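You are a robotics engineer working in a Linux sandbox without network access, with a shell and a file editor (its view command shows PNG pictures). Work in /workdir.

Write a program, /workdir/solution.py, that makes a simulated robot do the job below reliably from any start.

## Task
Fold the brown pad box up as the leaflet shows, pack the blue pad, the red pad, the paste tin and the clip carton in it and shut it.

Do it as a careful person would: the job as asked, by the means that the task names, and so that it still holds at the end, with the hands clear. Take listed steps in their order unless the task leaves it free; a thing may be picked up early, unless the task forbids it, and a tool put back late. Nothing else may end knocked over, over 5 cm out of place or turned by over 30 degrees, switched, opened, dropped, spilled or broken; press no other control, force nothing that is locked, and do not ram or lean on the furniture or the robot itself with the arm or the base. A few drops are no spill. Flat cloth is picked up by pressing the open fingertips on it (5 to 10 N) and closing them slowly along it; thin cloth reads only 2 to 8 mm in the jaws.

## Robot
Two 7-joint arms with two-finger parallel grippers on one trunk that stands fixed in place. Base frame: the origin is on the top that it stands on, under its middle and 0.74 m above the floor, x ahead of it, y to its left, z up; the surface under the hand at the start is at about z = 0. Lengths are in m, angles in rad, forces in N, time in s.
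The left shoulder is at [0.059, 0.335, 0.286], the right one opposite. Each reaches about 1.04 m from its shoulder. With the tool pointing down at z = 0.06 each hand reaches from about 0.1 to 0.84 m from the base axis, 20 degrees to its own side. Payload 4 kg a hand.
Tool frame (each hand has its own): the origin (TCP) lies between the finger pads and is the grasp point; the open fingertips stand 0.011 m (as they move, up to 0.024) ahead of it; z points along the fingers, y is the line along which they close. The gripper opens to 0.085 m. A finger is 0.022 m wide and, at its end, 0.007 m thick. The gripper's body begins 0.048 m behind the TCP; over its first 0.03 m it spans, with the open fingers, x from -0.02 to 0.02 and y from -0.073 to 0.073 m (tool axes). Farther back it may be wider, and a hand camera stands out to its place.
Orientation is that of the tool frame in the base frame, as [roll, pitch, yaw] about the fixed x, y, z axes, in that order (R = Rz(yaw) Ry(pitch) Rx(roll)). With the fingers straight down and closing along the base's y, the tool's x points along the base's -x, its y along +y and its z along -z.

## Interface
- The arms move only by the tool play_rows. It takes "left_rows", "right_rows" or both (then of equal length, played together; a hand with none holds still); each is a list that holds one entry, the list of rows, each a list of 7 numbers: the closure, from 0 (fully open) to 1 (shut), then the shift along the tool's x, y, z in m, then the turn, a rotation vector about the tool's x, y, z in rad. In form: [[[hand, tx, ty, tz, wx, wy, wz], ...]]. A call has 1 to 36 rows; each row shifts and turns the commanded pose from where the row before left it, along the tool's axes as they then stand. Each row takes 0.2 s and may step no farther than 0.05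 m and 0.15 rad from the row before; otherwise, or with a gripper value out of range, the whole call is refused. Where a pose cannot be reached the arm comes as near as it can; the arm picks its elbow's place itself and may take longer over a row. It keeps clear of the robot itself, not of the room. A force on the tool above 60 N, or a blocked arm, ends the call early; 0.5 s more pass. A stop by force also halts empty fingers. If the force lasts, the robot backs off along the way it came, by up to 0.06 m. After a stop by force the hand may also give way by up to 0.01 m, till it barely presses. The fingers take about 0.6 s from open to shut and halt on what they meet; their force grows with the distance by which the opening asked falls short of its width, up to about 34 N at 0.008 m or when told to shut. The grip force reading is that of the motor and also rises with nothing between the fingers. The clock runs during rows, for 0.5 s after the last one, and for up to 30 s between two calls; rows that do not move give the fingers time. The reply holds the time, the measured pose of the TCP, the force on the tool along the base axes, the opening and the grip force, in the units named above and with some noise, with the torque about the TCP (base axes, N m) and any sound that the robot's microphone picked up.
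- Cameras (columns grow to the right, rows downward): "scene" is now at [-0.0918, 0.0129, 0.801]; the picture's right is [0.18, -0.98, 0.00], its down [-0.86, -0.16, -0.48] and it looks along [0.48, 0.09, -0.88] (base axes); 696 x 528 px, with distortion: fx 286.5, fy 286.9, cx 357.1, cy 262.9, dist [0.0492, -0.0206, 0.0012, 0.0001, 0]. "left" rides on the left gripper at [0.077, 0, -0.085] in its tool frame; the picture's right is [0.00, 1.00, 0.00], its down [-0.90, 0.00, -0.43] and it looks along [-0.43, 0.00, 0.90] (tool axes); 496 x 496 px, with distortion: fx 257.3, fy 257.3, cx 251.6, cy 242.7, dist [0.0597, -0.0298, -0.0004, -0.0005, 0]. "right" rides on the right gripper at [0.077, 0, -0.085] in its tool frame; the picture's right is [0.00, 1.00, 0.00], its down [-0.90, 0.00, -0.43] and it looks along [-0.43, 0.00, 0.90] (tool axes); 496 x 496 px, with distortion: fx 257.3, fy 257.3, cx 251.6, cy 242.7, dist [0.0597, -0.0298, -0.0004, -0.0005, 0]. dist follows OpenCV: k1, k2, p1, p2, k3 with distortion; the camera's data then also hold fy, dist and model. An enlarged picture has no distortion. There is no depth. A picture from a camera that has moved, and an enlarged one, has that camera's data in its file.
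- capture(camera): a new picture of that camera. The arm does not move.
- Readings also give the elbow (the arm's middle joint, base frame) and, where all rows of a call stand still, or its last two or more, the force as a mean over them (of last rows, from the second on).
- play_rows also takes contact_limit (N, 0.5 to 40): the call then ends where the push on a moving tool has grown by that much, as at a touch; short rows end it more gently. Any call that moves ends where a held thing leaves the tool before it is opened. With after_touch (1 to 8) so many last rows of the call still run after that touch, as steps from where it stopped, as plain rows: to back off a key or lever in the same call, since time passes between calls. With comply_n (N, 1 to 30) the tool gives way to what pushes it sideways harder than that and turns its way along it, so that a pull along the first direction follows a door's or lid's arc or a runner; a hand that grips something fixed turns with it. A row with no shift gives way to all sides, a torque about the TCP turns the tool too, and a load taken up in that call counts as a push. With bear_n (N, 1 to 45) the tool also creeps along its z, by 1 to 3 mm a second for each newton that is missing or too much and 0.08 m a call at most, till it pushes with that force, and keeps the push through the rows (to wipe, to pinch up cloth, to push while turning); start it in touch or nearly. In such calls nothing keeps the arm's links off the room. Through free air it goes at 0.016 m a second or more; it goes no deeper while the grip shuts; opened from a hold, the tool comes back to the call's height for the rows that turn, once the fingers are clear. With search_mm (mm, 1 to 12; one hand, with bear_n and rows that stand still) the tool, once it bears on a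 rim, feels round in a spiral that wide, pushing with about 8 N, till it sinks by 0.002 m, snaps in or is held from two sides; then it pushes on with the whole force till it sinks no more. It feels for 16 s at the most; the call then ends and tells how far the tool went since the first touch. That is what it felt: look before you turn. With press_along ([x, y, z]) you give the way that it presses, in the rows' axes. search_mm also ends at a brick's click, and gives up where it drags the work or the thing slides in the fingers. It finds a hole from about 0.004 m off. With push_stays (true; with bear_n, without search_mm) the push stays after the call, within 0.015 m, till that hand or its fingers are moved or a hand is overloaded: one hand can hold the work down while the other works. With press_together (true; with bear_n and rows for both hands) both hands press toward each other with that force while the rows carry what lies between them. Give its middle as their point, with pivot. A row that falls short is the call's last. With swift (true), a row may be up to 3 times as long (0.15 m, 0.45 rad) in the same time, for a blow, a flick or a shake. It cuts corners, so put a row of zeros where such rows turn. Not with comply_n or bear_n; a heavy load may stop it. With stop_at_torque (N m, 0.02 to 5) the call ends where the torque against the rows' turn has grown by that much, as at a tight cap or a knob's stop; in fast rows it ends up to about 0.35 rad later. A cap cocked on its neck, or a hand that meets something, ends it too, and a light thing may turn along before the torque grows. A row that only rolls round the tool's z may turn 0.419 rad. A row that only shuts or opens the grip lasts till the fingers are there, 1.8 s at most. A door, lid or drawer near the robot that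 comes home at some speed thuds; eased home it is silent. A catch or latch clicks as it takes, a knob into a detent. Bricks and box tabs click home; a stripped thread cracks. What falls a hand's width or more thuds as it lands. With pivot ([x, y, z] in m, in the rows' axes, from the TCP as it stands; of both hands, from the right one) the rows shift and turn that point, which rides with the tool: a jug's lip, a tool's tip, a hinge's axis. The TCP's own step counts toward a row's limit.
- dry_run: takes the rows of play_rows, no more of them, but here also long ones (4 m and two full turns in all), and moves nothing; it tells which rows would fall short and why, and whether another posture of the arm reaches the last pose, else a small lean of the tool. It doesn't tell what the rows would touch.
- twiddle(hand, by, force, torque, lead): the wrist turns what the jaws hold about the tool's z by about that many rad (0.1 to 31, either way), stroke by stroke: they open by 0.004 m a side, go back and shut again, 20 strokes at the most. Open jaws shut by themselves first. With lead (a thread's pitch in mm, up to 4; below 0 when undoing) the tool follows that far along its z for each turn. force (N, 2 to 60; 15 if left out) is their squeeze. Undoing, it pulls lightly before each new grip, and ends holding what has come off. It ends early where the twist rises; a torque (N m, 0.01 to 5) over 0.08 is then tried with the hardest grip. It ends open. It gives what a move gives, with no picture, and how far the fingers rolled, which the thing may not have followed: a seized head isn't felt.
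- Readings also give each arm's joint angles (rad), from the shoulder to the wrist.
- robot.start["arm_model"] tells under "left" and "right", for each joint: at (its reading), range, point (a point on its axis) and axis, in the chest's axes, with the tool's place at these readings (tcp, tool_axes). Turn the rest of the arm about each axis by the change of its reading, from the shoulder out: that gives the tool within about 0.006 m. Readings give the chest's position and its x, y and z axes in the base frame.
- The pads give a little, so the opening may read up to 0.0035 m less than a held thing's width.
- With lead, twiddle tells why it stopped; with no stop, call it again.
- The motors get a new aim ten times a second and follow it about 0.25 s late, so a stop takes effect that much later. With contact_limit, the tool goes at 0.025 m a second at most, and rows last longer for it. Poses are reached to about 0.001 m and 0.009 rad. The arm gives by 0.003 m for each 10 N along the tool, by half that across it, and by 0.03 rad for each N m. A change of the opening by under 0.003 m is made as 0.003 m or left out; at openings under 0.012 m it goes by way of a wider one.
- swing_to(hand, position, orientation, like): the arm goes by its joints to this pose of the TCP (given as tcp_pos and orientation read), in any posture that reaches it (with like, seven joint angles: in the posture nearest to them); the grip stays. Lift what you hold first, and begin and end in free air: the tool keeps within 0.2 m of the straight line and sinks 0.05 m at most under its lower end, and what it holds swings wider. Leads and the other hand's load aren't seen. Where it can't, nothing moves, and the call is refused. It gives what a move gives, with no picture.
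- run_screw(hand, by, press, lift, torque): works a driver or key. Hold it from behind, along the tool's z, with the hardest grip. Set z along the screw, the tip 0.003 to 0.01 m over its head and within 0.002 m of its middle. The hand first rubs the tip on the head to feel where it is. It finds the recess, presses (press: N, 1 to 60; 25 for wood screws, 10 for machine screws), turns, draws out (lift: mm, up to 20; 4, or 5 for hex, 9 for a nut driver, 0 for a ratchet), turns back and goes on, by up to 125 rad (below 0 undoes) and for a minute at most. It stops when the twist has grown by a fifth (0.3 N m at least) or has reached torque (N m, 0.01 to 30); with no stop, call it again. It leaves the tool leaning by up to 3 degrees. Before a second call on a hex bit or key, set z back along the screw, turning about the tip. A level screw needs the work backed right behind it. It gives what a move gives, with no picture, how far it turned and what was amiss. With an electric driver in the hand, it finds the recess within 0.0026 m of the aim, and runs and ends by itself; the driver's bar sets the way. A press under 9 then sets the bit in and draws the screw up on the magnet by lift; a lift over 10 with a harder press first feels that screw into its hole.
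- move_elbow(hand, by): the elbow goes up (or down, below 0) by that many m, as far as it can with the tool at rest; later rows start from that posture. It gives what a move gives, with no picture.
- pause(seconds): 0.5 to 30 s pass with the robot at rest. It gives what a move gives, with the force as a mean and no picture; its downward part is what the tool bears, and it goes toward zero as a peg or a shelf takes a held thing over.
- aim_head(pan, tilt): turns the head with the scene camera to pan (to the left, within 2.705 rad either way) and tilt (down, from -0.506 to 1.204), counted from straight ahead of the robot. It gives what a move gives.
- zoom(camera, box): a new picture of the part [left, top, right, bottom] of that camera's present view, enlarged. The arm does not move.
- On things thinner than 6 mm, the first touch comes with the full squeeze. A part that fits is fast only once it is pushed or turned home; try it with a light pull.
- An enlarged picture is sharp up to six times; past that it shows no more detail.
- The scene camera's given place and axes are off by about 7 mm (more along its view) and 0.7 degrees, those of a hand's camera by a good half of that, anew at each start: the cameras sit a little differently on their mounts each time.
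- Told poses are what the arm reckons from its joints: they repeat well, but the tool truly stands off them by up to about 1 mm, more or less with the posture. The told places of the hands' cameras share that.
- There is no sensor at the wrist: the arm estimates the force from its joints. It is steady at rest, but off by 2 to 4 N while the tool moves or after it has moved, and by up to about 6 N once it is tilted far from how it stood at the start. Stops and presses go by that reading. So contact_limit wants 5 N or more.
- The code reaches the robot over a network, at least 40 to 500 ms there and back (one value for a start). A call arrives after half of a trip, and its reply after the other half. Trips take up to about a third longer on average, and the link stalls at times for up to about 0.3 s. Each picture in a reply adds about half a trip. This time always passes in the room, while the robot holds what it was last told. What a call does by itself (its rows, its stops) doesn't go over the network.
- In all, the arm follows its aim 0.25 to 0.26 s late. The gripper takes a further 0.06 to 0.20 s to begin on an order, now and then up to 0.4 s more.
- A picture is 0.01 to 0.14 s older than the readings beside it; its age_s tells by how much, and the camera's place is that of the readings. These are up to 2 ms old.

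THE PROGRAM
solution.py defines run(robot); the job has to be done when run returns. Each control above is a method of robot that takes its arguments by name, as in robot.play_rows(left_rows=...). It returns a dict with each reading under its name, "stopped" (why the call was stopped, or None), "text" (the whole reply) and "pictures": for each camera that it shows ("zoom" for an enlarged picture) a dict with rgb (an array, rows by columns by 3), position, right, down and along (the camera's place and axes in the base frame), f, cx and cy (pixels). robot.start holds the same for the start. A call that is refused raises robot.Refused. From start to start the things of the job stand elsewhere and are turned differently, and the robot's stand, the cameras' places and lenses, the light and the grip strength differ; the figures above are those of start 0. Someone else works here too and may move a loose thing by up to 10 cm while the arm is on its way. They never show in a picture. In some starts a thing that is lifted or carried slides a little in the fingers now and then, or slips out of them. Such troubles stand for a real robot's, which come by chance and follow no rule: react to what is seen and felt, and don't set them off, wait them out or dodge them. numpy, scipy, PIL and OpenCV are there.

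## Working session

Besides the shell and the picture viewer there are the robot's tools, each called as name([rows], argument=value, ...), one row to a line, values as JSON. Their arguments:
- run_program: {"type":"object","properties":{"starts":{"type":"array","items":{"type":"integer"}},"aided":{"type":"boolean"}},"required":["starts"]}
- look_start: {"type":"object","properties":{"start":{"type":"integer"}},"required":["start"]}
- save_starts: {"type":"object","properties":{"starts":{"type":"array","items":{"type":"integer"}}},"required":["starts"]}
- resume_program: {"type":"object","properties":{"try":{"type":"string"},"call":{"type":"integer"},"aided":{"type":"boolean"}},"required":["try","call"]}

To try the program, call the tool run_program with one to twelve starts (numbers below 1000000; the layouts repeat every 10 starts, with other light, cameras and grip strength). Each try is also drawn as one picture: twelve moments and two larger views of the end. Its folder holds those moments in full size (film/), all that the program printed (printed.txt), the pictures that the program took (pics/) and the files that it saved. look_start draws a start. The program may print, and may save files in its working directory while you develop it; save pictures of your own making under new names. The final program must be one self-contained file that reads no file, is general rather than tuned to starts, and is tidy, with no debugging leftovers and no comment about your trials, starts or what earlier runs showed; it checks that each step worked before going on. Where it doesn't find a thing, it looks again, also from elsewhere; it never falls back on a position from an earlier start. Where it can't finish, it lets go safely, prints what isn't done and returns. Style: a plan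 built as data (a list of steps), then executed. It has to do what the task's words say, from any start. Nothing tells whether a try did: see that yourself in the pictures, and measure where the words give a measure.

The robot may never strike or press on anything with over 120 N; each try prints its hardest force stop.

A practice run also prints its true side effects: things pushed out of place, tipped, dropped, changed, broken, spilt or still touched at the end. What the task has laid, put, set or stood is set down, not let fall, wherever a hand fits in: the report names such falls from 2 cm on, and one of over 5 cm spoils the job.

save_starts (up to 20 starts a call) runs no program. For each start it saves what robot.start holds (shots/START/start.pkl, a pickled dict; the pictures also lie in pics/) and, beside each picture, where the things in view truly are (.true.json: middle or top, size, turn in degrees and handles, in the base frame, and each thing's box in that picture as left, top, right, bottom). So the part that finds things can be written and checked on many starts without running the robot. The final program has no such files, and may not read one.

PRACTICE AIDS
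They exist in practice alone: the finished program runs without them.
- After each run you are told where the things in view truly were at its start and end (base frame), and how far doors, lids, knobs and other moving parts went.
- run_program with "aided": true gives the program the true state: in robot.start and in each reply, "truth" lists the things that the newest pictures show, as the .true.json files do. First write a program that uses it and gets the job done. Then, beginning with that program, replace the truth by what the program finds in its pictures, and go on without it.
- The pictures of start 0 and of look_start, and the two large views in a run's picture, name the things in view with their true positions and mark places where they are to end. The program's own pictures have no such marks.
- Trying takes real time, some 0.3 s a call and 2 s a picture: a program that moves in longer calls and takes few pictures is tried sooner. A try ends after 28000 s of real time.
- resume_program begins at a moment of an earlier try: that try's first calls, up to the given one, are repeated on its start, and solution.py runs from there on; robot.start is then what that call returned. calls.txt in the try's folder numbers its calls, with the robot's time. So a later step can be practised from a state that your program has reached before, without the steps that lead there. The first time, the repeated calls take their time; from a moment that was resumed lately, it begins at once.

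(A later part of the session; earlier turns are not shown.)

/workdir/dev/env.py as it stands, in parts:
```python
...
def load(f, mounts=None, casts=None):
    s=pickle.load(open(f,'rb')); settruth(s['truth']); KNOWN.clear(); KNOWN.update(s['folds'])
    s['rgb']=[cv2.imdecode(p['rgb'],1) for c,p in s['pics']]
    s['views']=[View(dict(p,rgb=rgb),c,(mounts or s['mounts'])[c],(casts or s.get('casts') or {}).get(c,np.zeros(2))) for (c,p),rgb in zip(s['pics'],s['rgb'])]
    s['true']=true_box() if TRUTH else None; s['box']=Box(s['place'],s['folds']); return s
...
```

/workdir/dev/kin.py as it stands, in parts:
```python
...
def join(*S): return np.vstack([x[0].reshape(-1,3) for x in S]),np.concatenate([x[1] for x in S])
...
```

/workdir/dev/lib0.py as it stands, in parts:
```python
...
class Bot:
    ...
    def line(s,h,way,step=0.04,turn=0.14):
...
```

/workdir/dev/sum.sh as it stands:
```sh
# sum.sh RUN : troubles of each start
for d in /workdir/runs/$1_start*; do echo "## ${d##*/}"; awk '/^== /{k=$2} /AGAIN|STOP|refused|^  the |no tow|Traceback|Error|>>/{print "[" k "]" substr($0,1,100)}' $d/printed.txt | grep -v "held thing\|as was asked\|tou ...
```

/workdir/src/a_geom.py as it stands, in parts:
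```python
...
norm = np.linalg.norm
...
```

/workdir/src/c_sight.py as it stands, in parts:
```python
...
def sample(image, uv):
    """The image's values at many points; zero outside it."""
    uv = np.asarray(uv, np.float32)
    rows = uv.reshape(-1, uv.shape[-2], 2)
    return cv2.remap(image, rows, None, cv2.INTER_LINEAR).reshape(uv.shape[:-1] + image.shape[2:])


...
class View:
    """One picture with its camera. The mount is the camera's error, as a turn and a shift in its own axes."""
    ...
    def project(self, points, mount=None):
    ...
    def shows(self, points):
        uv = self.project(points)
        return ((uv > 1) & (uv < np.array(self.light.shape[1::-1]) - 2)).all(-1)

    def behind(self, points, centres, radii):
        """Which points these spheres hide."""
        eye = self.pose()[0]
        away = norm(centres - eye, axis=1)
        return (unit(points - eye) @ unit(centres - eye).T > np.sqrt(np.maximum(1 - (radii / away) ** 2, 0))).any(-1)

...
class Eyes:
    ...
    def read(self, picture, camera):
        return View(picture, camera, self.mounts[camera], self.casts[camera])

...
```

```bash
cd /workdir; sh dev/sum.sh 075; sed -n '/^== 15/,$p' runs/075_start143/printed.txt | grep -v "refused\|room" | cut -c1-150 | head -70
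```

```text
## 075_start140
6 [1] refused swing_to 
6 [10] refused swing_to 
## 075_start141
6 [0] refused swing_to 
18 [16] refused swing_to 
## 075_start143
1 [] no tow 7 [-0.15 -0.225 -0.785] [-0.15 -0.25 -0.524]
1 [] refused swing_to 
6 [5] refused swing_to 
1 [15]Traceback (most recent call last):
## 075_start145
1 [] no tow 12 [ 0.3 0. -0.785] [-0.2 -0.25 -0.785]
1 [] no tow 12 [ 0.3 0. -0.785] [-0.175 -0.2 -1.047]
4 [] >> left hand out of reach, approached as far as the arm can: row (row: the arm would meet th
1 [0] the left side slipped off the fingertip
1 [0] AGAIN
1 [0] the left side slipped off the fingertip
1 [0] AGAIN
## 075_start147
1 [] no tow 7 [-0.175 -0.25 -0.785] [ 0.275 0.025 -0.785]
1 [] no tow 7 [-0.15 -0.225 -0.262] [ 0.275 0.025 -0.785]
1 [] no tow 7 [-0.225 -0.25 -1.047] [ 0.275 0.025 -0.785]
1 [] no tow 7 [-0.2 -0.275 -1.571] [ 0.275 0.025 -0.785]
1 [] no tow 7 [-0.2 -0.175 0.524] [ 0.275 0.025 -0.785]
1 [] no tow 7 [-0.225 -0.25 -1.833] [ 0.3 0. -0.785]
1 [] no tow 8 [-0.275 -0.25 -2.094] [ 0.275 0.025 -0.785]
8 [] >> left hand out of reach, approached as far as the arm can: row (row: the arm would meet th
## 075_start148
1 [] no tow 7 [-0.2 -0.275 -1.833] [0.2 0.125 2.356]
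1 [] no tow 12 [-0.175 -0.2 1.047] [0.2 0.125 2.356]
1 [] no tow 7 [-0.2 -0.275 -1.833] [ 0.275 0.05 -0.785]
1 [] no tow 7 [-0.25 -0.25 2.094] [0.2 0.125 2.356]
1 [] no tow 10 [-0.225 -0.275 -2.356] [0.2 0.125 2.356]
1 [] no tow 10 [ 0.3 0.025 -0.785] [ 0.275 0.05 -0.785]
1 [] no tow 7 [-0.25 -0.25 -2.618] [0.2 0.125 2.356]
1 [] no tow 10 [-0.2 -0.225 1.833] [0.2 0.125 2.356]
3 [0] >> left hand out of reach, approached as far as the arm can: row (row: the arm would meet th
1 [17] AGAIN
1 [17] >> left hand out of reach, approached as far as the arm can: row (row: the arm would meet th
1 [17] STOP stopped in row (right hand): the force on the tool passed its limit at 64 N (the readings
1 [17] the right hand was stopped
== 15 pack the paste tin #621
   THING past r0.15 ['0.63', '0.61', '0.00'] [-3.  2. -5.] 12 #624
   THING past r0.03 ['0.64', '0.63', '0.63'] [-5. -0.  0.] 9 #625
   left 0.5 [0.024 0.055]
   THING past r0.02 ['0.07', '0.00'] [ 4. -3.  0.] 9 #631
   THING past r0.15 ['0.90', '0.90', '0.13'] [-2. -1. -5.] 22 #639
   THING past r0.03 ['0.91', '0.91', '0.91'] [-4. -2.  0.] 20 #640
   left 0.6 [0.024 0.055]
   THING past r0.02 ['0.01', '0.00'] [-13.  -2.   0.] 20 #647
   THING past r0.15 ['0.49', '0.48', '0.06'] [-3. -4. -5.] 75 #655
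   THING past r0.03 ['0.49', '0.49', '0.49'] [-5. -4.  0.] 74 #656
   THING past r0.20 ['0.91', '0.91', '0.74'] [-1. -1. -5.] -79 #660
   THING past r0.03 ['0.92', '0.92', '0.92'] [-3. -1.  0.] -60 #661
   left 0.6 [0.024 0.055]
   THING past r0.02 ['0.12', '0.07', '0.00'] [4. 0. 0.] 43 #669
   THING past r0.15 ['0.91', '0.90', '0.13'] [-1. -1. -5.] -47 #677
   THING past r0.03 ['0.92', '0.92', '0.91'] [-4. -1.  0.] -46 #678
   left 0.7 [0.024 0.055]
   THING past r0.02 ['0.01', '0.00'] [-13. -10.   0.] -46 #685
   THING past r0.15 ['0.55', '0.52', '0.10'] [-3. -4. -5.] -37 #693
   THING past r0.03 ['0.54', '0.53', '0.52'] [-5. -4.  0.] -37 #694
   THING past r0.20 ['0.92', '0.90', '0.08'] [-1. -1. -5.] -56 #699
   THING past r0.03 ['0.92', '0.92', '0.92'] [-3. -1.  0.] -52 #700
   left 0.7 [0.024 0.055]
   THING past r0.02 ['0.09', '0.04', '0.00'] [ 0. -3.  0.] 3 #707
   THING past r0.15 ['0.53', '0.52', '0.09'] [-3. -3. -5.] -35 #715
   THING past r0.03 ['0.54', '0.53', '0.52'] [-5. -3.  0.] -55 #716
   THING past r0.20 ['0.92', '0.91', '0.14'] [-1. -1. -5.] -55 #721
   THING past r0.03 ['0.92', '0.92', '0.92'] [-3. -1.  0.] -46 #722
   left 0.8 [0.024 0.055]
   THING past r0.02 ['0.02', '0.00'] [3. 2. 0.] -46 #730
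   THING past r0.15 ['0.54', '0.53', '0.05'] [-3. -3. -5.] -36 #738
   THING past r0.03 ['0.54', '0.54', '0.53'] [-5. -3.  0.] -45 #739
   THING past r0.20 ['0.91', '0.90', '0.19'] [-1. -1. -5.] -52 #744
   THING past r0.03 ['0.92', '0.92', '0.92'] [-4. -1.  0.] -41 #745
   left 0.8 [0.024 0.055]
   THING past r0.02 ['0.01', '0.00'] [-10.   8.   0.] -41 #753
   THING past r0.15 ['0.51', '0.50', '0.00'] [-4. -5. -5.] -36 #761
   THING past r0.03 ['0.51', '0.51', '0.50'] [-6. -5.  0.] -37 #762
   THING past r0.20 ['0.91', '0.90', '0.14'] [-1. -1. -5.] -52 #767
   THING past r0.03 ['0.92', '0.92', '0.92'] [-4. -1.  0.] -43 #768
   left 0.8 [0.024 0.055]
   THING past r0.02 ['0.04', '0.00'] [ 2. -4.  0.] -43 #776
   THING past r0.15 ['0.55', '0.52', '0.06'] [-4. -3. -5.] -55 #784
   THING past r0.03 ['0.55', '0.53', '0.53'] [-6. -3.  0.] -57 #785
   THING past r0.20 ['0.91', '0.91', '0.10'] [-1. -1. -5.] -55 #790
   THING past r0.03 ['0.92', '0.92', '0.92'] [-4. -1.  0.] -40 #791
   left 0.9 [0.024 0.055]
   THING past r0.02 ['0.03', '0.00'] [-1.  2.  0.] -40 #798
   THING past r0.15 ['0.88', '0.87', '0.08'] [-2. -1. -5.] -43 #806
   THING past r0.03 ['0.89', '0.89', '0.88'] [-4. -1.  0.] -43 #807
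   left 1.0 [0.024 0.055]
   THING past r0.02 ['0.07', '0.00'] [ 5. -1.  0.] -43 #817
   THING past r0.15 ['0.91', '0.90', '0.13'] [-2. -1. -5.] -32 #825
   THING past r0.03 ['0.92', '0.92', '0.92'] [-3. -2.  0.] -52 #826
   left 1.0 [0.024 0.055]
   THING past r0.02 ['0.09', '0.05', '0.00'] [ 12. -10.   0.] 3 #833
   THING past r0.15 ['0.56', '0.53', '0.12'] [-4. -3. -5.] -60 #841
   THING past r0.03 ['0.55', '0.54', '0.53'] [-6. -3.  0.] -59 #842
   left 1.2 [0.024 0.055]
   THING past r0.02 ['0.06', '0.01'] [ 3. -3.  0.] -59 #849
Traceback (most recent call last):
  File "solution.py", line 2642, in do
    (self.fold if isinstance(step, Stroke) else self.pack)(step)
    ~~~~~~~~~~~~~~~~~~~~~~~~~~~~~~~~~~~~~~~~~~~~~~~~~~~~~~^^^^^^
  File "solution.py", line 2626, in pack
    raise Failed(f"the {pack.name} does not come to lie in the tray")
<run_path>.Failed: the paste tin does not come to lie in the tray
------------------------------------------------------------------------------------------------------------------------------------------------------
```

```bash
cd /workdir; sed -n '/^== 11/,/^== 13/p;/^== 17/,$p' runs/075_start148/printed.txt | grep -v "THING\|refused\|room" | cut -c1-190
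```

```text
== 11 fold the tuck of the lid up #726
  costs ['1.3', '1.3', '1.4']
   right z[ 0.   -0.47 -0.88] x[-1.  0.  0.] 0 c0.8 left z[-0.18  0.18 -0.97] x[ 0.7 -0.7 -0.3] (-0.16, 0) c0.4
  sett1344  | lag [0 0 0] F [-1 -1  1] w0 | -0.251 -0.175 -240 #736 1292s
  foll1453  | lag [-11   2   2] F [-27   5   9] w0 | -0.255 -0.176 -240 #744 1302s
  foll1453 T4 | lag [-11   3   0] F [-27   6   2] w0 | -0.259 -0.174 -239 #745 1303s
  foll1453 T6 | lag [-9  2  0] F [-21   5   0] w0 | -0.259 -0.174 -239 #746 1304s
  foll1453 T18 | lag [-8  2  0] F [-21   6   1] w0 | -0.259 -0.174 -240 #747 1305s
  foll1453 T35 | lag [-7  2  2] F [-18   6   7] w0 | -0.259 -0.174 -240 #748 1307s
  foll1453 T21 | lag [0 1 0] F [2 1 2] w0 | -0.259 -0.175 -240 #749 1308s
   beyond -0.003
  foll1453 T21 | lag [-1  0  0] F [4 2 4] w0 | -0.259 -0.176 -240 #750 1310s
  foll1453 T94 | lag [-2  1  1] F [-6  1  5] w0 | -0.259 -0.176 -240 #751 1313s
  foll1453 T48 | lag [0 0 1] F [5 2 0] w0 | -0.259 -0.176 -240 #752 1315s
   SEE 0.75 err [-0.4  0.1 -0.2] moved 0.008 | [46] 308 | [45] 316 | [46] 307 #757
  REST    T48 | lag [0 0 0] F [4 0 1] w0 | -0.258 -0.175 -239 #757 1318s
== 12 raise the back wall #757
  costs ['2.1', '2.1', '2.2']
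   right z[ 0.57  0.   -0.82] x[ 0.8 -0.   0.6] 1 c1.1 left z[ 0.    0.26 -0.97] x[ 1. -0. -0.] (-0.04, 0) c0.6
  sett1344 T48 | lag [0 0 0] F [ 0 -1  2] w0 | -0.258 -0.175 -239 #767 1342s
  work1584 T48 | lag [1 0 0] F [3 2 3] w46 | -0.259 -0.177 -240 #774 1350s
  work1585 T48 | lag [0 2 1] F [4 4 4] w3 | -0.259 -0.177 -240 #775 1354s
  work1586 B65 L2 T48 | lag [-2  2 -1] F [-4  5 -2] w3 | -0.260 -0.179 -240 #776 1357s
  work1587 B39 L4 T48 | lag [1 1 1] F [2 3 1] w3 | -0.260 -0.179 -240 #777 1359s
   SEE 0.76 err [-0.1 -0.2 -0.1] moved 0.003 | [25, 0, 48, 103, 103] 356 | [24, 0, 48, 90, 99] 361 | [24, 0, 48, 95, 104] 369 #783
  REST    B24 T48 | lag [0 0 0] F [ 1  1 -1] w41 | -0.259 -0.177 -239 #783 1362s
== 13 pack the blue pad #783
== 17 shut the lid #935
   packed [-0.031 -0.054  0.002] 92
   packed [-0.028  0.053  0.002] -91
   packed [0.026 0.055 0.002] 43
   packed [ 0.025 -0.035  0.002] 90
  costs ['2.4', '2.6', '2.6']
   right z[ 0.17 -0.25 -0.95] x[1.  0.  0.2] 0 c0.9 left z[-0.5   0.22 -0.84] x[-0.  -1.  -0.3] -0.025 c1.0
  sett1738 B24 T48 | lag [ 0  1 -1] F [2 0 1] w0 | -0.150 -0.175 45 #961 1658s
  work1745 B24 T48 | lag [0 0 0] F [-2  3  2] w0 | -0.150 -0.175 45 #964 1662s
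  work1746 B91 L28 T48 | lag [0 0 0] F [-4  1  5] w0 | -0.150 -0.175 45 #965 1667s
  work1749 B91 L28 T48 | lag [0 0 0] F [ 0 -1  0] w0 | -0.150 -0.175 45 #966 1668s
  work1750 B91 L59 T48 | lag [0 0 1] F [1 0 7] w0 | -0.150 -0.175 45 #967 1671s
   SEE 0.70 err [ 3.9  1.  -0. ] moved 0.004 #970
  work1755 B90 L62 T61 | lag [0 0 0] F [ 2 -2  1] w0 | -0.150 -0.175 45 #971 1678s
  work1757 B90 L62 T61 | lag [0 0 0] F [-2  3  2] w0 | -0.150 -0.175 45 #972 1680s
  work1759 B91 L60 T68 | lag [-2  1  0] F [-8  3  2] w0 | -0.147 -0.172 45 #973 1682s
  work1761 B91 L60 T78 | lag [ 1 -1  0] F [5 0 3] w0 | -0.147 -0.172 45 #974 1683s
  work1761 B90 L62 T91 | lag [ 1 -1  1] F [5 1 3] w0 | -0.147 -0.172 45 #975 1685s
  work1761 B89 L64 T103 | lag [ 2 -1  0] F [8 0 4] w0 | -0.147 -0.172 45 #976 1686s
  work1761 B88 L69 T109 | lag [ 2 -1  0] F [8 0 4] w0 | -0.147 -0.172 45 #977 1687s
  work1761 B88 L73 T110 | lag [ 2 -1  0] F [8 0 3] w0 | -0.147 -0.172 45 #978 1689s
  work1761 B85 L78 T113 | lag [ 1 -1  2] F [5 1 6] w0 | -0.146 -0.172 45 #979 1690s
  work1763 B85 L79 T112 | lag [0 0 3] F [ 0  1 11] w0 | -0.145 -0.171 45 #981 1693s
  work1766 B86 L84 T91 | lag [1 1 5] F [-2  0 18] w0 | -0.126 -0.156 48 #983 1696s
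  work1767 B86 L83 T91 | lag [-1  1  0] F [-1  1  0] w0 | -0.127 -0.157 48 #984 1698s
   SEE 0.51 err [ 0.6 29.9 -0.5] moved 0.042 | [92, 88, 89, 98, 101] 43 | [100, 110, 51, 97, 25] 31 | [94, 88, 74, 81, 1] 37 #989
   SEE 0.69 err [ 0.2 -0.2 -0.1] moved 0.034 | [92, -4, 77, 93, 111] 267 #995
  REST    B52 L48 T65 | lag [0 0 0] F [ 0  2 -1] w0 | -0.127 -0.157 48 #995 1721s
   AGAIN
  costs ['3.6', '3.8', '4.1']
   right z[ 0.   -0.26 -0.97] x[-1.  0.  0.] -0.025 c1.1 left z[-0.5   0.22 -0.84] x[-0.  -1.  -0.3] -0.025 c2.3
   swing off like by 0.18 [-2.098  0.012 -0.12   1.67  -0.038  1.464 -0.881] [-1.923  0.009  0.061  1.675 -0.045  1.465 -0.871]
  sett1738 B52 L48 T65 | lag [0 0 0] F [1 0 1] w0 | -0.127 -0.158 48 #1009 1771s
  work1745 B52 L48 T65 | lag [0 0 1] F [-2  1  0] w0 | -0.127 -0.158 48 #1012 1776s
  work1746 B66 L62 T65 | lag [0 0 0] F [-1  2  1] w0 | -0.127 -0.158 48 #1013 1781s
    >> left hand out of reach, approached as far as the arm can: row 2 (row 2: the arm would meet the robot's body; short by 0.021 m and 0.0 rad)
  work1749 B66 L61 T65 | lag [-21   0   0] F [ 0 -2  1] w0 | -0.127 -0.158 48 #1014 1782s
   STOP stopped in row 10 (right hand): the force on the tool passed its limit at 64 N (the readings are from after the stop); the commanded pose is now the measured one
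  work1750 B71 L64 T65 | lag [0 0 0] F [-1  3  4] w0 | -0.125 -0.156 48 #1015 1785s
  the right hand was stopped
   SEE 0.66 err [0.5 1.1 0.3] moved 0.004 | [91, -4, 75, 93, 111] 188 | [91, 90, 87, 93, 111] 204 | [107, 24, 24, 90, 81] 200 | [93, 92, 70, 86, 93] 180 #1019
   SEE 0.71 err [ 1.1  0.6 -0.1] moved 0.001 | [90, -4, 74, 92, 111] 310 | [90, -4, 74, 95, 112] 299 | [97, 98, 89, 85, 110] 296 #1026
  REST    B71 L47 T65 | lag [0 0 0] F [ 2 -1  0] w0 | -0.125 -0.156 48 #1026 1808s
  END     F89 R81 I98 B71 L47 T65 lS90 rS90 lfe90 rfe90 lbe86 rbe86 lW90 rW96 | lag [0 0 0] F [ 0 -1  0] w0 | -0.125 -0.156 48 #1029 1808s
----------------------------------------------------------------------------------------------------------------------------------------------------------------------------------------------
```

```bash
cd /workdir; ls runs/075_start143/snap_06[34]* ; sed -n '/^def at_height/,/^def board_under/p' src/c_sight.py; sed -n '/^class View/,/^def panel_edges/p' src/c_sight.py; for s in 140 141 145 147; do echo $s; sed -n '/^== 17/,$p' runs/075_start$s/printed.txt | grep "work17[5-6]" | sed 's/work17..//;s/ w0.*| \([-0-9. ]*\)#.*/ \1/' | tail -11 | cut -c1-90; done; python3 - <<'EOF'
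import pickle,cv2,numpy as np
ims=[]
for n in ('0631','0647','0669'):
    s=pickle.load(open(f'/workdir/runs/075_start143/snap_{n}_thing.pkl','rb'))
    print(s['judged'], s['casts'])
    ims.append(cv2.imdecode(s['pics'][0][1]['rgb'],1)[...,::-1])
cv2.imwrite('/tmp/m.png',np.hstack(ims))
EOF
```

```text
runs/075_start143/snap_0631_look.pkl
runs/075_start143/snap_0631_thing.pkl
runs/075_start143/snap_0634_look.pkl
runs/075_start143/snap_0639_thing.pkl
runs/075_start143/snap_0640_thing.pkl
runs/075_start143/snap_0647_look.pkl
runs/075_start143/snap_0647_thing.pkl
def at_height(thing, z):
    return thing._replace(at=np.append(thing.at[:2], z))


def symmetric(*corners):
    """The convex outline that has these corners and their mirror images."""
    return ConvexHull([(a * x, b * y) for x, y in corners for a in (1, -1) for b in (1, -1)])


def patch(outline, z, inside, round_about):
    """Points in and just round a level outline at a height, with their weights."""
    points = np.array(list(itertools.product(np.arange(-19.5, 20) * 0.003, np.arange(-9.5, 10) * 0.003)))
    points += np.random.default_rng(0).uniform(-0.001, 0.001, points.shape)
    outside = outside_by(outline, points)
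    rows = np.column_stack([points, np.full(len(points), z), np.where(outside < 0, inside, round_about * (outside < 0.005))])
    return rows[rows[:, 3] != 0]


PLATE, LINING = symmetric((0.049, 0.007), (0.036, 0.02), (0.017, 0.0225)), symmetric((0.0365, 0), (0.034, 0.013), (0.015, 0.018))
DISC = symmetric(*[0.022 * level(a)[:2] for a in np.linspace(0, np.pi / 2, 6)])
CARTON, LABEL = symmetric((0.035, 0.018)), symmetric((0.03, 0.008))


def pad_looks(colour):
    """A pad is a coloured plate with a plain lining on it; it may also lie face down."""
    return [[(colour, np.vstack([patch(PLATE, 0.005, 1, -1), patch(LINING, 0.018, -1, 0)]) * [1, 1, 1, 1 / 150]),
             ("plain", patch(LINING, 0.018, 1 / 250, -0.5 / 250))], [(colour, patch(PLATE, 0.018, 1 / 450, -1 / 200))]]


OUTLINES = {"blue pad": PLATE, "red pad": PLATE, "paste tin": DISC, "clip carton": CARTON}
LOOKS = {  # for each way that a thing may lie: (colour, weighted points), all of which have to fit
    "blue pad": pad_looks("blue"), "red pad": pad_looks("red"),
    "paste tin": [[("orange", patch(DISC, 0.022, 1 / 165, -1 / 165))],
                  [("glaring orange", patch(DISC, 0.022, 1 / 150, -1 / 85))]],
    "clip carton": [[("blue", patch(LABEL, 0.022, 1 / 85, -1 / 85)),
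                     ("plain", np.vstack([patch(CARTON, 0.022, 1 / 170, -0.5 / 170), patch(LABEL, 0.022, -1 / 170, 0)]))]],
}

CLOSE_UP = 0.45  # the likeness to ask for where a thing is partly hidden or its height is in doubt


def likeness(look, view, places, thinning=1):
    """How well a thing fits the picture at each (x, y, height, heading), up to about 1."""
    parts = []
    for colour, rows in look:
        points = rows[::thinning, :3] @ np.swapaxes(about(UP, places[:, 3]), 1, 2) + places[:, None, :3]
        parts.append(np.clip(sample(view.colours[colour], view.project(points)) @ rows[::thinning, 3] * thinning, 0, None))
    return np.prod(parts, 0) ** (1 / len(parts))


def best_fit(look, view, place, step, count, angles, thinning=1):
    """(likeness, place) for the best of a grid of places round one."""
    ticks = np.arange(-count, count + 1) * step
    trials = place + np.array(list(itertools.product(ticks, ticks, [0], angles)))
    scores = likeness(look, view, trials, thinning)
    return scores.max(), trials[scores.argmax()]


def recognise(name, views, expected, radius, bench):
    """(likeness, thing) for the fits on the bench, within a radius of the expected place and at its height, the best first."""
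    x, y, z = expected.at
    ticks = np.arange(-radius - 0.05, radius + 0.05, 0.005)
    ground = np.stack(np.meshgrid(x + ticks, y + ticks, [z + 0.015], indexing="ij"), -1)[:, :, 0]
    found = []
    for view, look in itertools.product(views, LOOKS[name]):
        dense = blur(sample(view.colours[look[0][0]], view.project(ground)), 4)
        peaks = (dense == ndimage.maximum_filter(dense, 7)) & (dense > 0.02) & (bench.support(ground) > -0.1)
        rough = [best_fit(look, view, np.array([*seed[:2], z, 0]), 0.0065, 6, np.arange(9) * np.pi / 9, 5)
                 for seed in ground[peaks][np.argsort(np.abs(dense[peaks] - 0.25))[:20]]]
        for score, place in rough + [best_fit(look, view, np.array([x, y, z, expected.heading]), 0.003, 3, [0])]:
            for step in (0.003, 0.0015, 0.0006) if score > 0.2 else ():
                score, place = best_fit(look, view, place, step, 2, np.arange(-2, 3) * step * 35)
            if norm(place[:2] - [x, y]) < radius and bench.support(place[:3]) > -0.1:
                found.append((score, Thing(place[:3], place[3])))
    return sorted(found, key=lambda pair: -pair[0])


def board_under(things):
class View:
    """One picture with its camera. The mount is the camera's error, as a turn and a shift in its own axes."""

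    def __init__(self, picture, camera, mount, cast):
        self.picture, self.camera, self.mount, self.cast = picture, camera, mount, cast
        self.told_axes = Rotation.from_matrix(np.column_stack([picture[k] for k in ("right", "down", "along")])).as_matrix()
        self.told_at = np.array(picture["position"], float)
        self.focal = np.array([picture["f"], picture.get("fy", picture["f"])])
        self.centre = np.array([picture["cx"], picture["cy"]])
        self.lens = picture["dist"] if picture.get("dist") is not None else np.zeros(5)
        self.light = np.log(blur(picture["rgb"], 0.9) + 6)
        soft = np.log(blur(picture["rgb"], 1.3) + 6)
        self.tint = soft[..., :2] - soft[..., 1:] - np.float32(cast)  # red over green, green over blue
        red, yellow = self.tint[..., 0], self.tint[..., 1]
        self.brown = (red + yellow > 0.2) & (red > 0.04) & (red < 0.45) & (yellow > 0.08)
        if camera in HANDS:
            rows, columns = np.indices(red.shape) / len(red)
            self.brown &= rows < 0.625 + 0.7 * np.maximum(np.abs(columns - 0.5) - 0.14, 0)  # below that is the gripper
        sharp = blur(np.log(picture["rgb"] + np.float32(6)), 0.6)  # keeps the narrow rims of the pads
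        rosy, sallow = np.moveaxis(sharp[..., :2] - sharp[..., 1:] - np.float32(cast), -1, 0)
        blue = ramp(rosy + sallow, -0.12, -0.35)
        self.true_card = self.brown & (soft[..., 0] < 5.5)
        glare = (soft[..., 0] > 5.53) & (yellow > 0.12)  # red is overexposed there, so tints can only be compared
        palest = min(float(np.percentile(np.append(red[glare], 1), 25)), 0.13)
        self.colours = {"blue": blue, "red": ramp(rosy - sallow, 0.2, 0.4) * ramp(rosy, 0.25, 0.4),
                        "orange": ramp(red - yellow / 2, 0.1, 0.16) * ramp(red - yellow, 0.32, 0.18),
                        "glaring orange": glare * ramp(red - palest, 0.04, 0.1) * ramp(red - yellow, 0.32, 0.18),
                        "plain": ramp(red + yellow, 0.39, 0.28) * (1 - blue)}
        grey = self.light.mean(-1)
        slope = np.dstack([cv2.Sobel(grey, cv2.CV_32F, *d, scale=0.125) for d in ((1, 0), (0, 1))])
        usable = cv2.erode(self.brown.astype(np.uint8), np.ones((5, 5), np.uint8), borderValue=0)
        self.slope = np.dstack([slope, usable.astype(np.float32)])

    def pose(self, mount=None):
        mount = self.mount if mount is None else mount
        return self.told_at + self.told_axes @ mount[3:], self.told_axes @ Rotation.from_rotvec(mount[:3]).as_matrix()

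    def project(self, points, mount=None):
        at, axes = self.pose(mount)
        local = (points - at) @ axes
        x, y = np.moveaxis(local[..., :2] / np.maximum(local[..., 2:], 1e-3), -1, 0)
        k1, k2, p1, p2, k3 = self.lens
        r = np.minimum(x * x + y * y, 2.6)
        swell = 1 + r * (k1 + r * (k2 + r * k3))
        bent = [x * swell + 2 * p1 * x * y + p2 * (r + 2 * x * x), y * swell + p1 * (r + 2 * y * y) + 2 * p2 * x * y]
        return np.clip(np.stack(bent, -1) * self.focal + self.centre, -5000, 5000)

    def shows(self, points):
        uv = self.project(points)
        return ((uv > 1) & (uv < np.array(self.light.shape[1::-1]) - 2)).all(-1)

    def behind(self, points, centres, radii):
        """Which points these spheres hide."""
        eye = self.pose()[0]
        away = norm(centres - eye, axis=1)
        return (unit(points - eye) @ unit(centres - eye).T > np.sqrt(np.maximum(1 - (radii / away) ** 2, 0))).any(-1)

    def edge(self, uv, normals):
        """How clearly an edge runs square to each normal, from 0 to 1, and whether the spot can be judged."""
        found = sample(self.slope, uv)
        across = (found[..., :2] * normals).sum(-1) ** 2
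        power = np.maximum(across - 3 * ((found[..., :2] ** 2).sum(-1) - across), 0)
        usable = found[..., 2] > 0.99
        return usable * power / (power + 0.02 ** 2), usable


# ---------------------------------------------------------------- finding the box by its edges

def panel_edges(name):
140
   B89 L63 T60 | lag [ 0 -1 -1] F [ 1 -1  1] 0.392 -0.209 -45 
   B91 L61 T64 | lag [-3  0  0] F [-4 -1  3] 0.393 -0.211 -45 
   B91 L62 T75 | lag [1 0 2] F [ 3 -1  2] 0.393 -0.211 -45 
   B90 L63 T89 | lag [2 0 1] F [7 0 2] 0.393 -0.211 -45 
   B88 L67 T99 | lag [4 0 2] F [10 -1  4] 0.393 -0.211 -45 
   B86 L72 T102 | lag [5 0 2] F [10 -4  3] 0.393 -0.211 -45 
   B86 L76 T104 | lag [5 0 2] F [ 9 -3  4] 0.393 -0.211 -45 
   B86 L79 T104 | lag [5 0 4] F [ 8 -3  7] 0.393 -0.211 -45 
   B86 L80 T100 | lag [0 0 2] F [-2  0  6] 0.392 -0.209 -45 
   B87 L91 T88 | lag [3 0 3] F [3 0 6] 0.392 -0.209 -45 
   B87 L91 T88 | lag [ 0 -1 -1] F [ 2 -1  2] 0.392 -0.209 -45 
141
   B89 L62 T62 | lag [0 0 0] F [0 0 0] 0.395 -0.211 -43 
   B91 L60 T64 | lag [-3  0  1] F [-7  1  2] 0.396 -0.212 -43 
   B91 L61 T75 | lag [1 0 1] F [5 1 3] 0.396 -0.212 -43 
   B90 L62 T88 | lag [2 0 1] F [ 6 -2  2] 0.396 -0.212 -43 
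   B90 L63 T99 | lag [4 0 2] F [8 1 3] 0.396 -0.212 -43 
   B90 L67 T103 | lag [5 0 2] F [9 0 5] 0.396 -0.212 -43 
   B90 L71 T107 | lag [4 0 1] F [ 8 -1  4] 0.396 -0.212 -43 
   B90 L74 T107 | lag [4 0 3] F [7 0 7] 0.396 -0.212 -43 
   B86 L81 T96 | lag [0 0 5] F [-4  1  9] 0.396 -0.211 -43 
   B87 L92 T87 | lag [ 2 -1  3] F [1 0 5] 0.396 -0.212 -43 
   B87 L92 T87 | lag [0 0 0] F [ 1 -1  0] 0.396 -0.212 -43 
145
   B90 L62 T61 | lag [0 0 0] F [-1  2  1] -0.177 -0.224 0 
   B91 L61 T67 | lag [-2 -1  0] F [-5  0 -1] -0.174 -0.224 0 
   B90 L62 T76 | lag [1 0 1] F [2 0 2] -0.174 -0.224 0 
   B90 L63 T90 | lag [2 0 1] F [2 1 3] -0.174 -0.224 0 
   B89 L65 T101 | lag [4 0 2] F [7 2 3] -0.174 -0.224 0 
   B88 L70 T105 | lag [5 0 2] F [6 2 3] -0.174 -0.224 0 
   B88 L74 T108 | lag [5 0 1] F [6 2 4] -0.174 -0.224 0 
   B88 L77 T108 | lag [4 0 3] F [7 3 6] -0.175 -0.225 0 
   B86 L82 T99 | lag [-1  0  4] F [-1  0 13] -0.177 -0.225 0 
   B87 L94 T86 | lag [1 0 2] F [0 1 8] -0.177 -0.225 0 
   B87 L94 T85 | lag [0 0 0] F [ 0  1 -3] -0.177 -0.225 0 
147
   B90 L64 T56 | lag [-1  0  0] F [2 0 0] -0.177 -0.225 1 
   B91 L62 T57 | lag [-3  0  0] F [-3 -1  0] -0.176 -0.225 1 
   B90 L63 T69 | lag [2 0 1] F [3 1 4] -0.176 -0.225 1 
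   B90 L65 T81 | lag [3 0 1] F [4 1 4] -0.176 -0.225 1 
   B87 L69 T93 | lag [5 0 1] F [6 2 4] -0.176 -0.225 1 
   B86 L74 T94 | lag [6 0 1] F [6 1 4] -0.176 -0.226 1 
   B85 L78 T94 | lag [6 0 1] F [7 2 4] -0.176 -0.226 1 
   B86 L80 T95 | lag [5 0 4] F [8 3 9] -0.176 -0.226 1 
   B86 L82 T92 | lag [0 0 1] F [ 3 -1  4] -0.179 -0.226 1 
   B87 L94 T85 | lag [0 0 1] F [3 1 4] -0.179 -0.226 1 
   B87 L94 T85 | lag [ 0 -1  0] F [ 2 -1  0] -0.179 -0.226 1 
('paste tin', array([0.221 , 0.0525, 0.012 ]), 0.02, np.float64(1.1547634015954635)) {'left': array([-0.01403945, -0.0266111 ]), 'right': array([0.00619185, 0.00109206]), 'scene': array([-0.00350536, -0.01064284])}
('paste tin', array([0.2224, 0.051 , 0.012 ]), 0.02, np.float64(1.3437634015954636)) {'left': array([-0.01403945, -0.0266111 ]), 'right': array([0.00619185, 0.00109206]), 'scene': array([-0.00350536, -0.01064284])}
('paste tin', array([0.223 , 0.0516, 0.012 ]), 0.02, np.float64(3.094460952792061)) {'left': array([-0.01403945, -0.0266111 ]), 'right': array([0.00619185, 0.00109206]), 'scene': array([-0.00350536, -0.01064284])}
```

View /tmp/m.png

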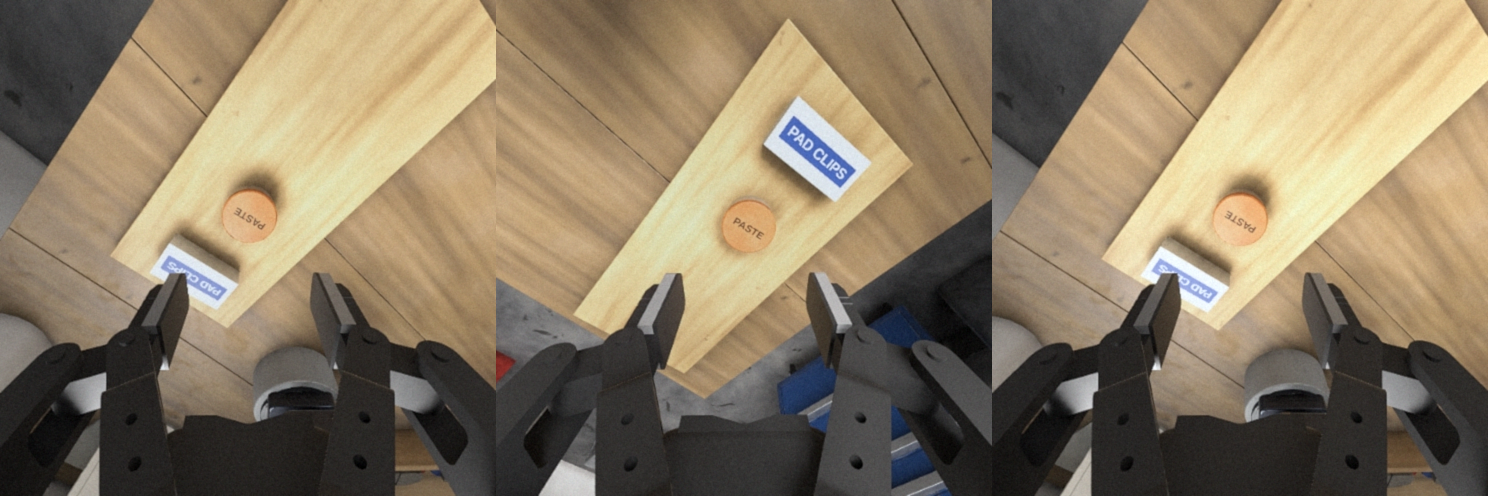

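```bash
cd /workdir; ls dev; ls runs/*/snap_*thing.pkl | wc -l; du -sh runs; cat > /tmp/tin.py <<'EOF'
import sys,glob,pickle,cv2,numpy as np
src=''.join(open('/workdir/src/'+f).read() for f in ('a_geom.py','b_arm.py','c_rig.py','c_sight.py'))
exec(src)
from multiprocessing import Pool
def one(f):
    s=pickle.load(open(f,'rb'))
    if s['judged'][0]!='paste tin' or 'paste tin' not in s['truth']: return []
    t=s['truth']['paste tin']; c=np.array([*t['centre'][:2],t['foot_top_z'][1]]); out=[]
    for cam,p in s['pics']:
        p=dict(p,rgb=cv2.imdecode(p['rgb'],1)); v=View(p,cam,s['mounts'][cam],s['casts'][cam])
        a=np.linspace(0,6.28,40); ring=np.column_stack([np.cos(a),np.sin(a),0*a])
        if not v.shows(c+0.03*ring).all(): continue
        if cam=='scene' and v.behind(c+0.02*ring,*s['body']).any(): continue
        i=sample(v.tint,v.project(c+0.016*ring)); o=sample(v.tint,v.project(c+0.03*ring)); rgb=sample(p['rgb'].astype(np.float32),v.project(c+0.016*ring))
        out.append((f,cam,*np.median(i,0),*np.median(o,0),*np.median(rgb,0),norm(v.project(c)-v.project(c+[0.022,0,0]))))
    return out
if __name__=='__main__':
    fs=[f for f in sorted(glob.glob('/workdir/runs/*/snap_*thing.pkl')) if int(f.split('runs/')[1][:3])>=45]
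    with Pool(8) as P: R=sum(P.map(one,fs,8),[])
    pickle.dump(R,open('/tmp/tin.pkl','wb')); print(len(R))
EOF
nproc; time python3 /tmp/tin.py
```

```text
e1.py
e2.py
e3.py
e4.py
e5.py
e6.py
e7.py
e8.py
e9.py
ed.py
env.py
fake.py
final_v1.py
folds.py
kin.py
ksim.py
leaflet_again.png
lib0.py
lint.py
log.sh
m.png
maps.py
mk.sh
mkres.py
mo.py
model.py
mont.py
pano.py
pano2.py
pano3.py
place.py
place2.py
place3.py
place4.py
prim.py
probe.py
scenes.png
search.py
search2.py
sum.sh
t.py
tidy.py
v10.py
v11.py
v6.py
v8.py
vis.py
1995
15G	runs
2multiprocessing.pool.RemoteTraceback: 
"""
Traceback (most recent call last):
  File "/tmp/tin.py", line 7, in one
    if s['judged'][0]!='paste tin' or 'paste tin' not in s['truth']: return []
       ~~~~~~~~~~~^^^
IndexError: tuple index out of range
"""

The above exception was the direct cause of the following exception:

Traceback (most recent call last):
  File "/tmp/tin.py", line 19, in <module>
    with Pool(8) as P: R=sum(P.map(one,fs,8),[])
                             ~~~~~^^^^^^^^^^
IndexError: tuple index out of range

real	1m12.410s
user	2m3.879s
sys	0m15.357s
```

```bash
cd /workdir; df -h . | tail -1; sed -i "s/if s\['judged'\]\[0\]/if not s['judged'] or s['judged'][0]/; s/Pool(8)/Pool(2)/; s/>=45/>=52/" /tmp/tin.py; time python3 /tmp/tin.py; cat > /tmp/t2.py <<'EOF'
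import pickle,numpy as np,cv2
R=pickle.load(open('/tmp/tin.pkl','rb')); A=np.array([r[2:] for r in R]); cam=np.array([r[1] for r in R])
im=np.full((800,1500,3),255,np.uint8)
for k,sel in enumerate((cam=='scene',cam!='scene')):
    P=lambda r,y:(int(750*k+60+r*1000),int(760-y*800))
    for g in np.arange(0,0.91,0.1):
        cv2.line(im,P(0,g),P(0.65,g),(220,)*3); cv2.putText(im,'%.1f'%g,P(-0.05,g),0,0.4,(0,0,0))
        if g<0.66: cv2.line(im,P(g,0),P(g,0.9),(220,)*3); cv2.putText(im,'%.1f'%g,P(g,-0.03),0,0.4,(0,0,0))
    for c in (0.1,0.16): cv2.line(im,P(c,0),P(c+0.45,0.9),(0,160,0))
    for a in A[sel]:
        cv2.circle(im,P(a[0],a[1]),2,(0,0,255) if a[4]<245 else (255,0,255),-1); cv2.circle(im,P(a[2],a[3]),2,(255,100,0),-1)
cv2.imwrite('/tmp/m.png',im)
EOF
python3 /tmp/t2.py
```

```text
/dev/vda        252G   16G   66G  20% /
1136
real	1m4.036s
user	1m49.773s
sys	0m14.203s
```

View /tmp/m.png

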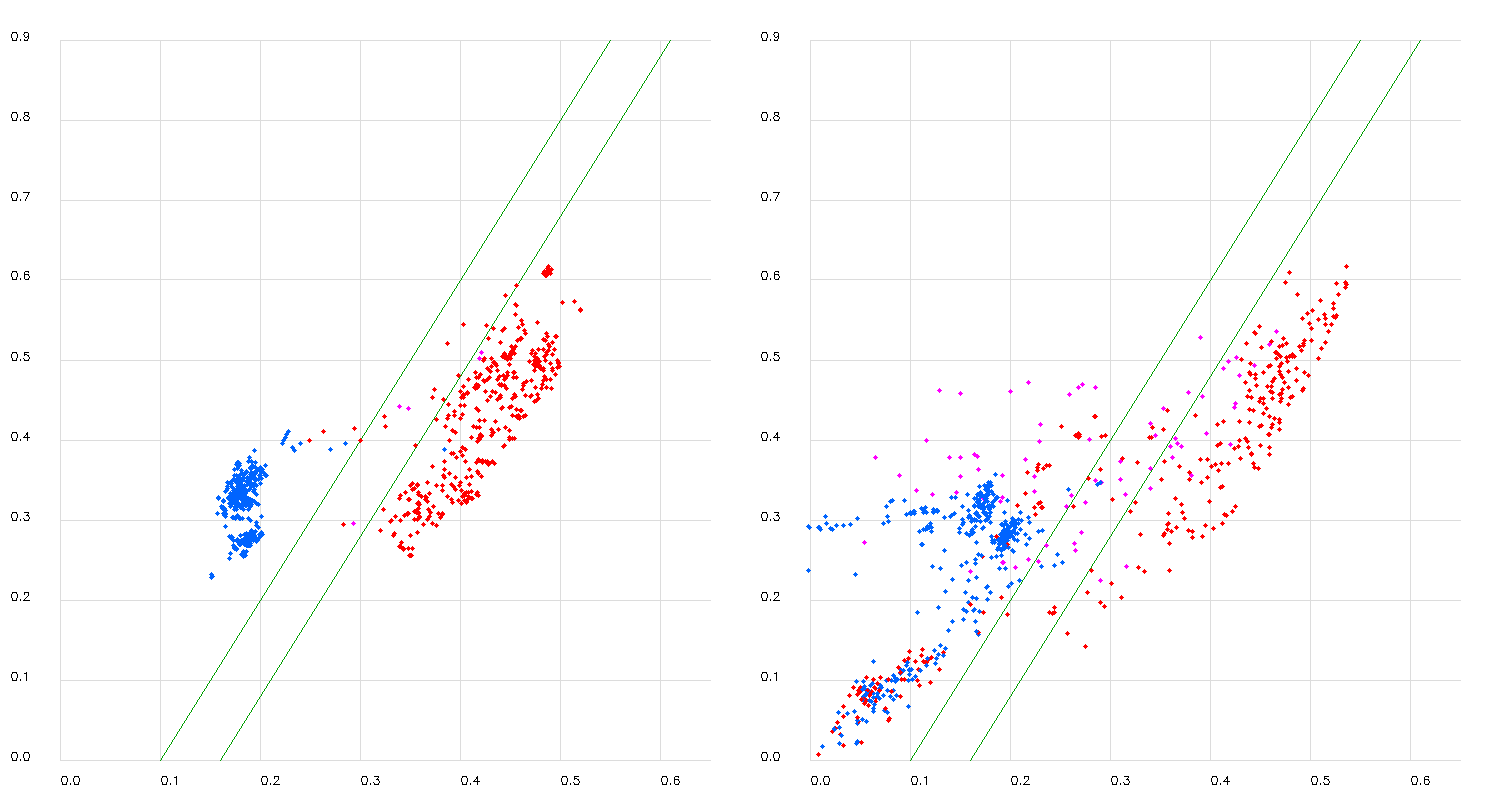

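```bash
cd /workdir; cat > /tmp/t3.py <<'EOF'
import pickle,numpy as np,cv2
R=pickle.load(open('/tmp/tin.pkl','rb'))
seen=set()
for r in R:
    f,cam,red,yel,ored,oyel,Rr,G,B,px=r
    if cam!='scene' and yel>0.25 and red-yel/2<0.14:
        key=(f.split('/')[3],cam)
        if key in seen: continue
        seen.add(key)
        s=pickle.load(open(f,'rb')); p=[p for c,p in s['pics'] if c==cam][0]; im=cv2.imdecode(p['rgb'],1); b=cv2.GaussianBlur(im[...,0].astype(np.float32),(0,0),1.3)
        print(f.split('/',3)[3],cam,'tin %.2f %.2f ring %.2f %.2f'%(red,yel,ored,oyel),int(Rr),int(G),int(B),'px%.0f'%px,np.percentile(b,[90,97,99,99.9]).round())
EOF
python3 /tmp/t3.py
```

```text
055_start28/snap_0744_thing.pkl right tin 0.26 0.33 ring 0.17 0.25 249 187 136 px8 [146. 178. 196. 242.]
055_start28/snap_0753_thing.pkl left tin 0.27 0.28 ring 0.15 0.29 250 192 146 px15 [205. 249. 251. 252.]
056_start25/snap_0879_thing.pkl left tin 0.31 0.38 ring 0.16 0.32 231 161 105 px13 [190. 227. 230. 233.]
056_start25/snap_0905_thing.pkl right tin 0.27 0.26 ring 0.29 0.34 250 173 129 px10 [166. 185. 203. 238.]
056_start27/snap_0767_thing.pkl left tin 0.30 0.33 ring 0.15 0.30 243 179 130 px14 [202. 245. 249. 252.]
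056_start27/snap_0796_thing.pkl right tin 0.29 0.36 ring 0.25 0.25 167 124 75 px6 [186. 241. 244. 246.]
058_start33/snap_0850_thing.pkl left tin 0.09 0.36 ring 0.02 0.29 254 230 161 px14 [252. 254. 255. 255.]
060_start33/snap_0593_thing.pkl left tin 0.15 0.35 ring 0.07 0.30 254 218 151 px14 [239. 254. 255. 255.]
060_start43/snap_0624_thing.pkl left tin 0.21 0.32 ring 0.12 0.29 244 201 147 px14 [221. 247. 250. 252.]
060_start45/snap_0751_thing.pkl right tin 0.36 0.44 ring 0.19 0.31 235 161 102 px8 [164. 178. 186. 222.]
062_start46/snap_0623_thing.pkl left tin 0.19 0.36 ring 0.18 0.32 254 246 173 px17 [255. 255. 255. 255.]
062_start46/snap_0649_thing.pkl right tin 0.35 0.44 ring 0.20 0.29 254 193 123 px31 [235. 254. 254. 255.]
065_start115/snap_0618_thing.pkl left tin 0.31 0.35 ring 0.14 0.30 246 182 134 px25 [242. 246. 247. 250.]
068_start103/snap_0745_thing.pkl left tin 0.29 0.35 ring 0.16 0.30 254 193 140 px14 [209. 254. 255. 255.]
068_start103/snap_0771_thing.pkl right tin 0.34 0.42 ring 0.23 0.24 169 120 76 px6 [183. 242. 245. 247.]
068_start109/snap_0556_thing.pkl left tin 0.26 0.27 ring 0.15 0.30 254 199 149 px12 [211. 253. 255. 255.]
068_start109/snap_0625_thing.pkl right tin 0.22 0.25 ring 0.20 0.30 254 202 154 px25 [224. 238. 254. 255.]
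068_start118/snap_0915_thing.pkl left tin 0.34 0.42 ring 0.17 0.31 254 167 101 px26 [253. 254. 255. 255.]
070_start203/snap_0619_thing.pkl left tin 0.28 0.32 ring 0.15 0.28 254 181 123 px27 [249. 254. 255. 255.]
075_start143/snap_0631_thing.pkl left tin 0.23 0.32 ring 0.12 0.29 225 180 132 px28 [224. 227. 228. 231.]
075_start145/snap_0852_thing.pkl right tin 0.20 0.27 ring 0.14 0.21 184 159 121 px8 [142. 157. 168. 228.]
075_start145/snap_0865_thing.pkl left tin 0.24 0.27 ring 0.12 0.24 254 198 152 px29 [253. 255. 255. 255.]
```

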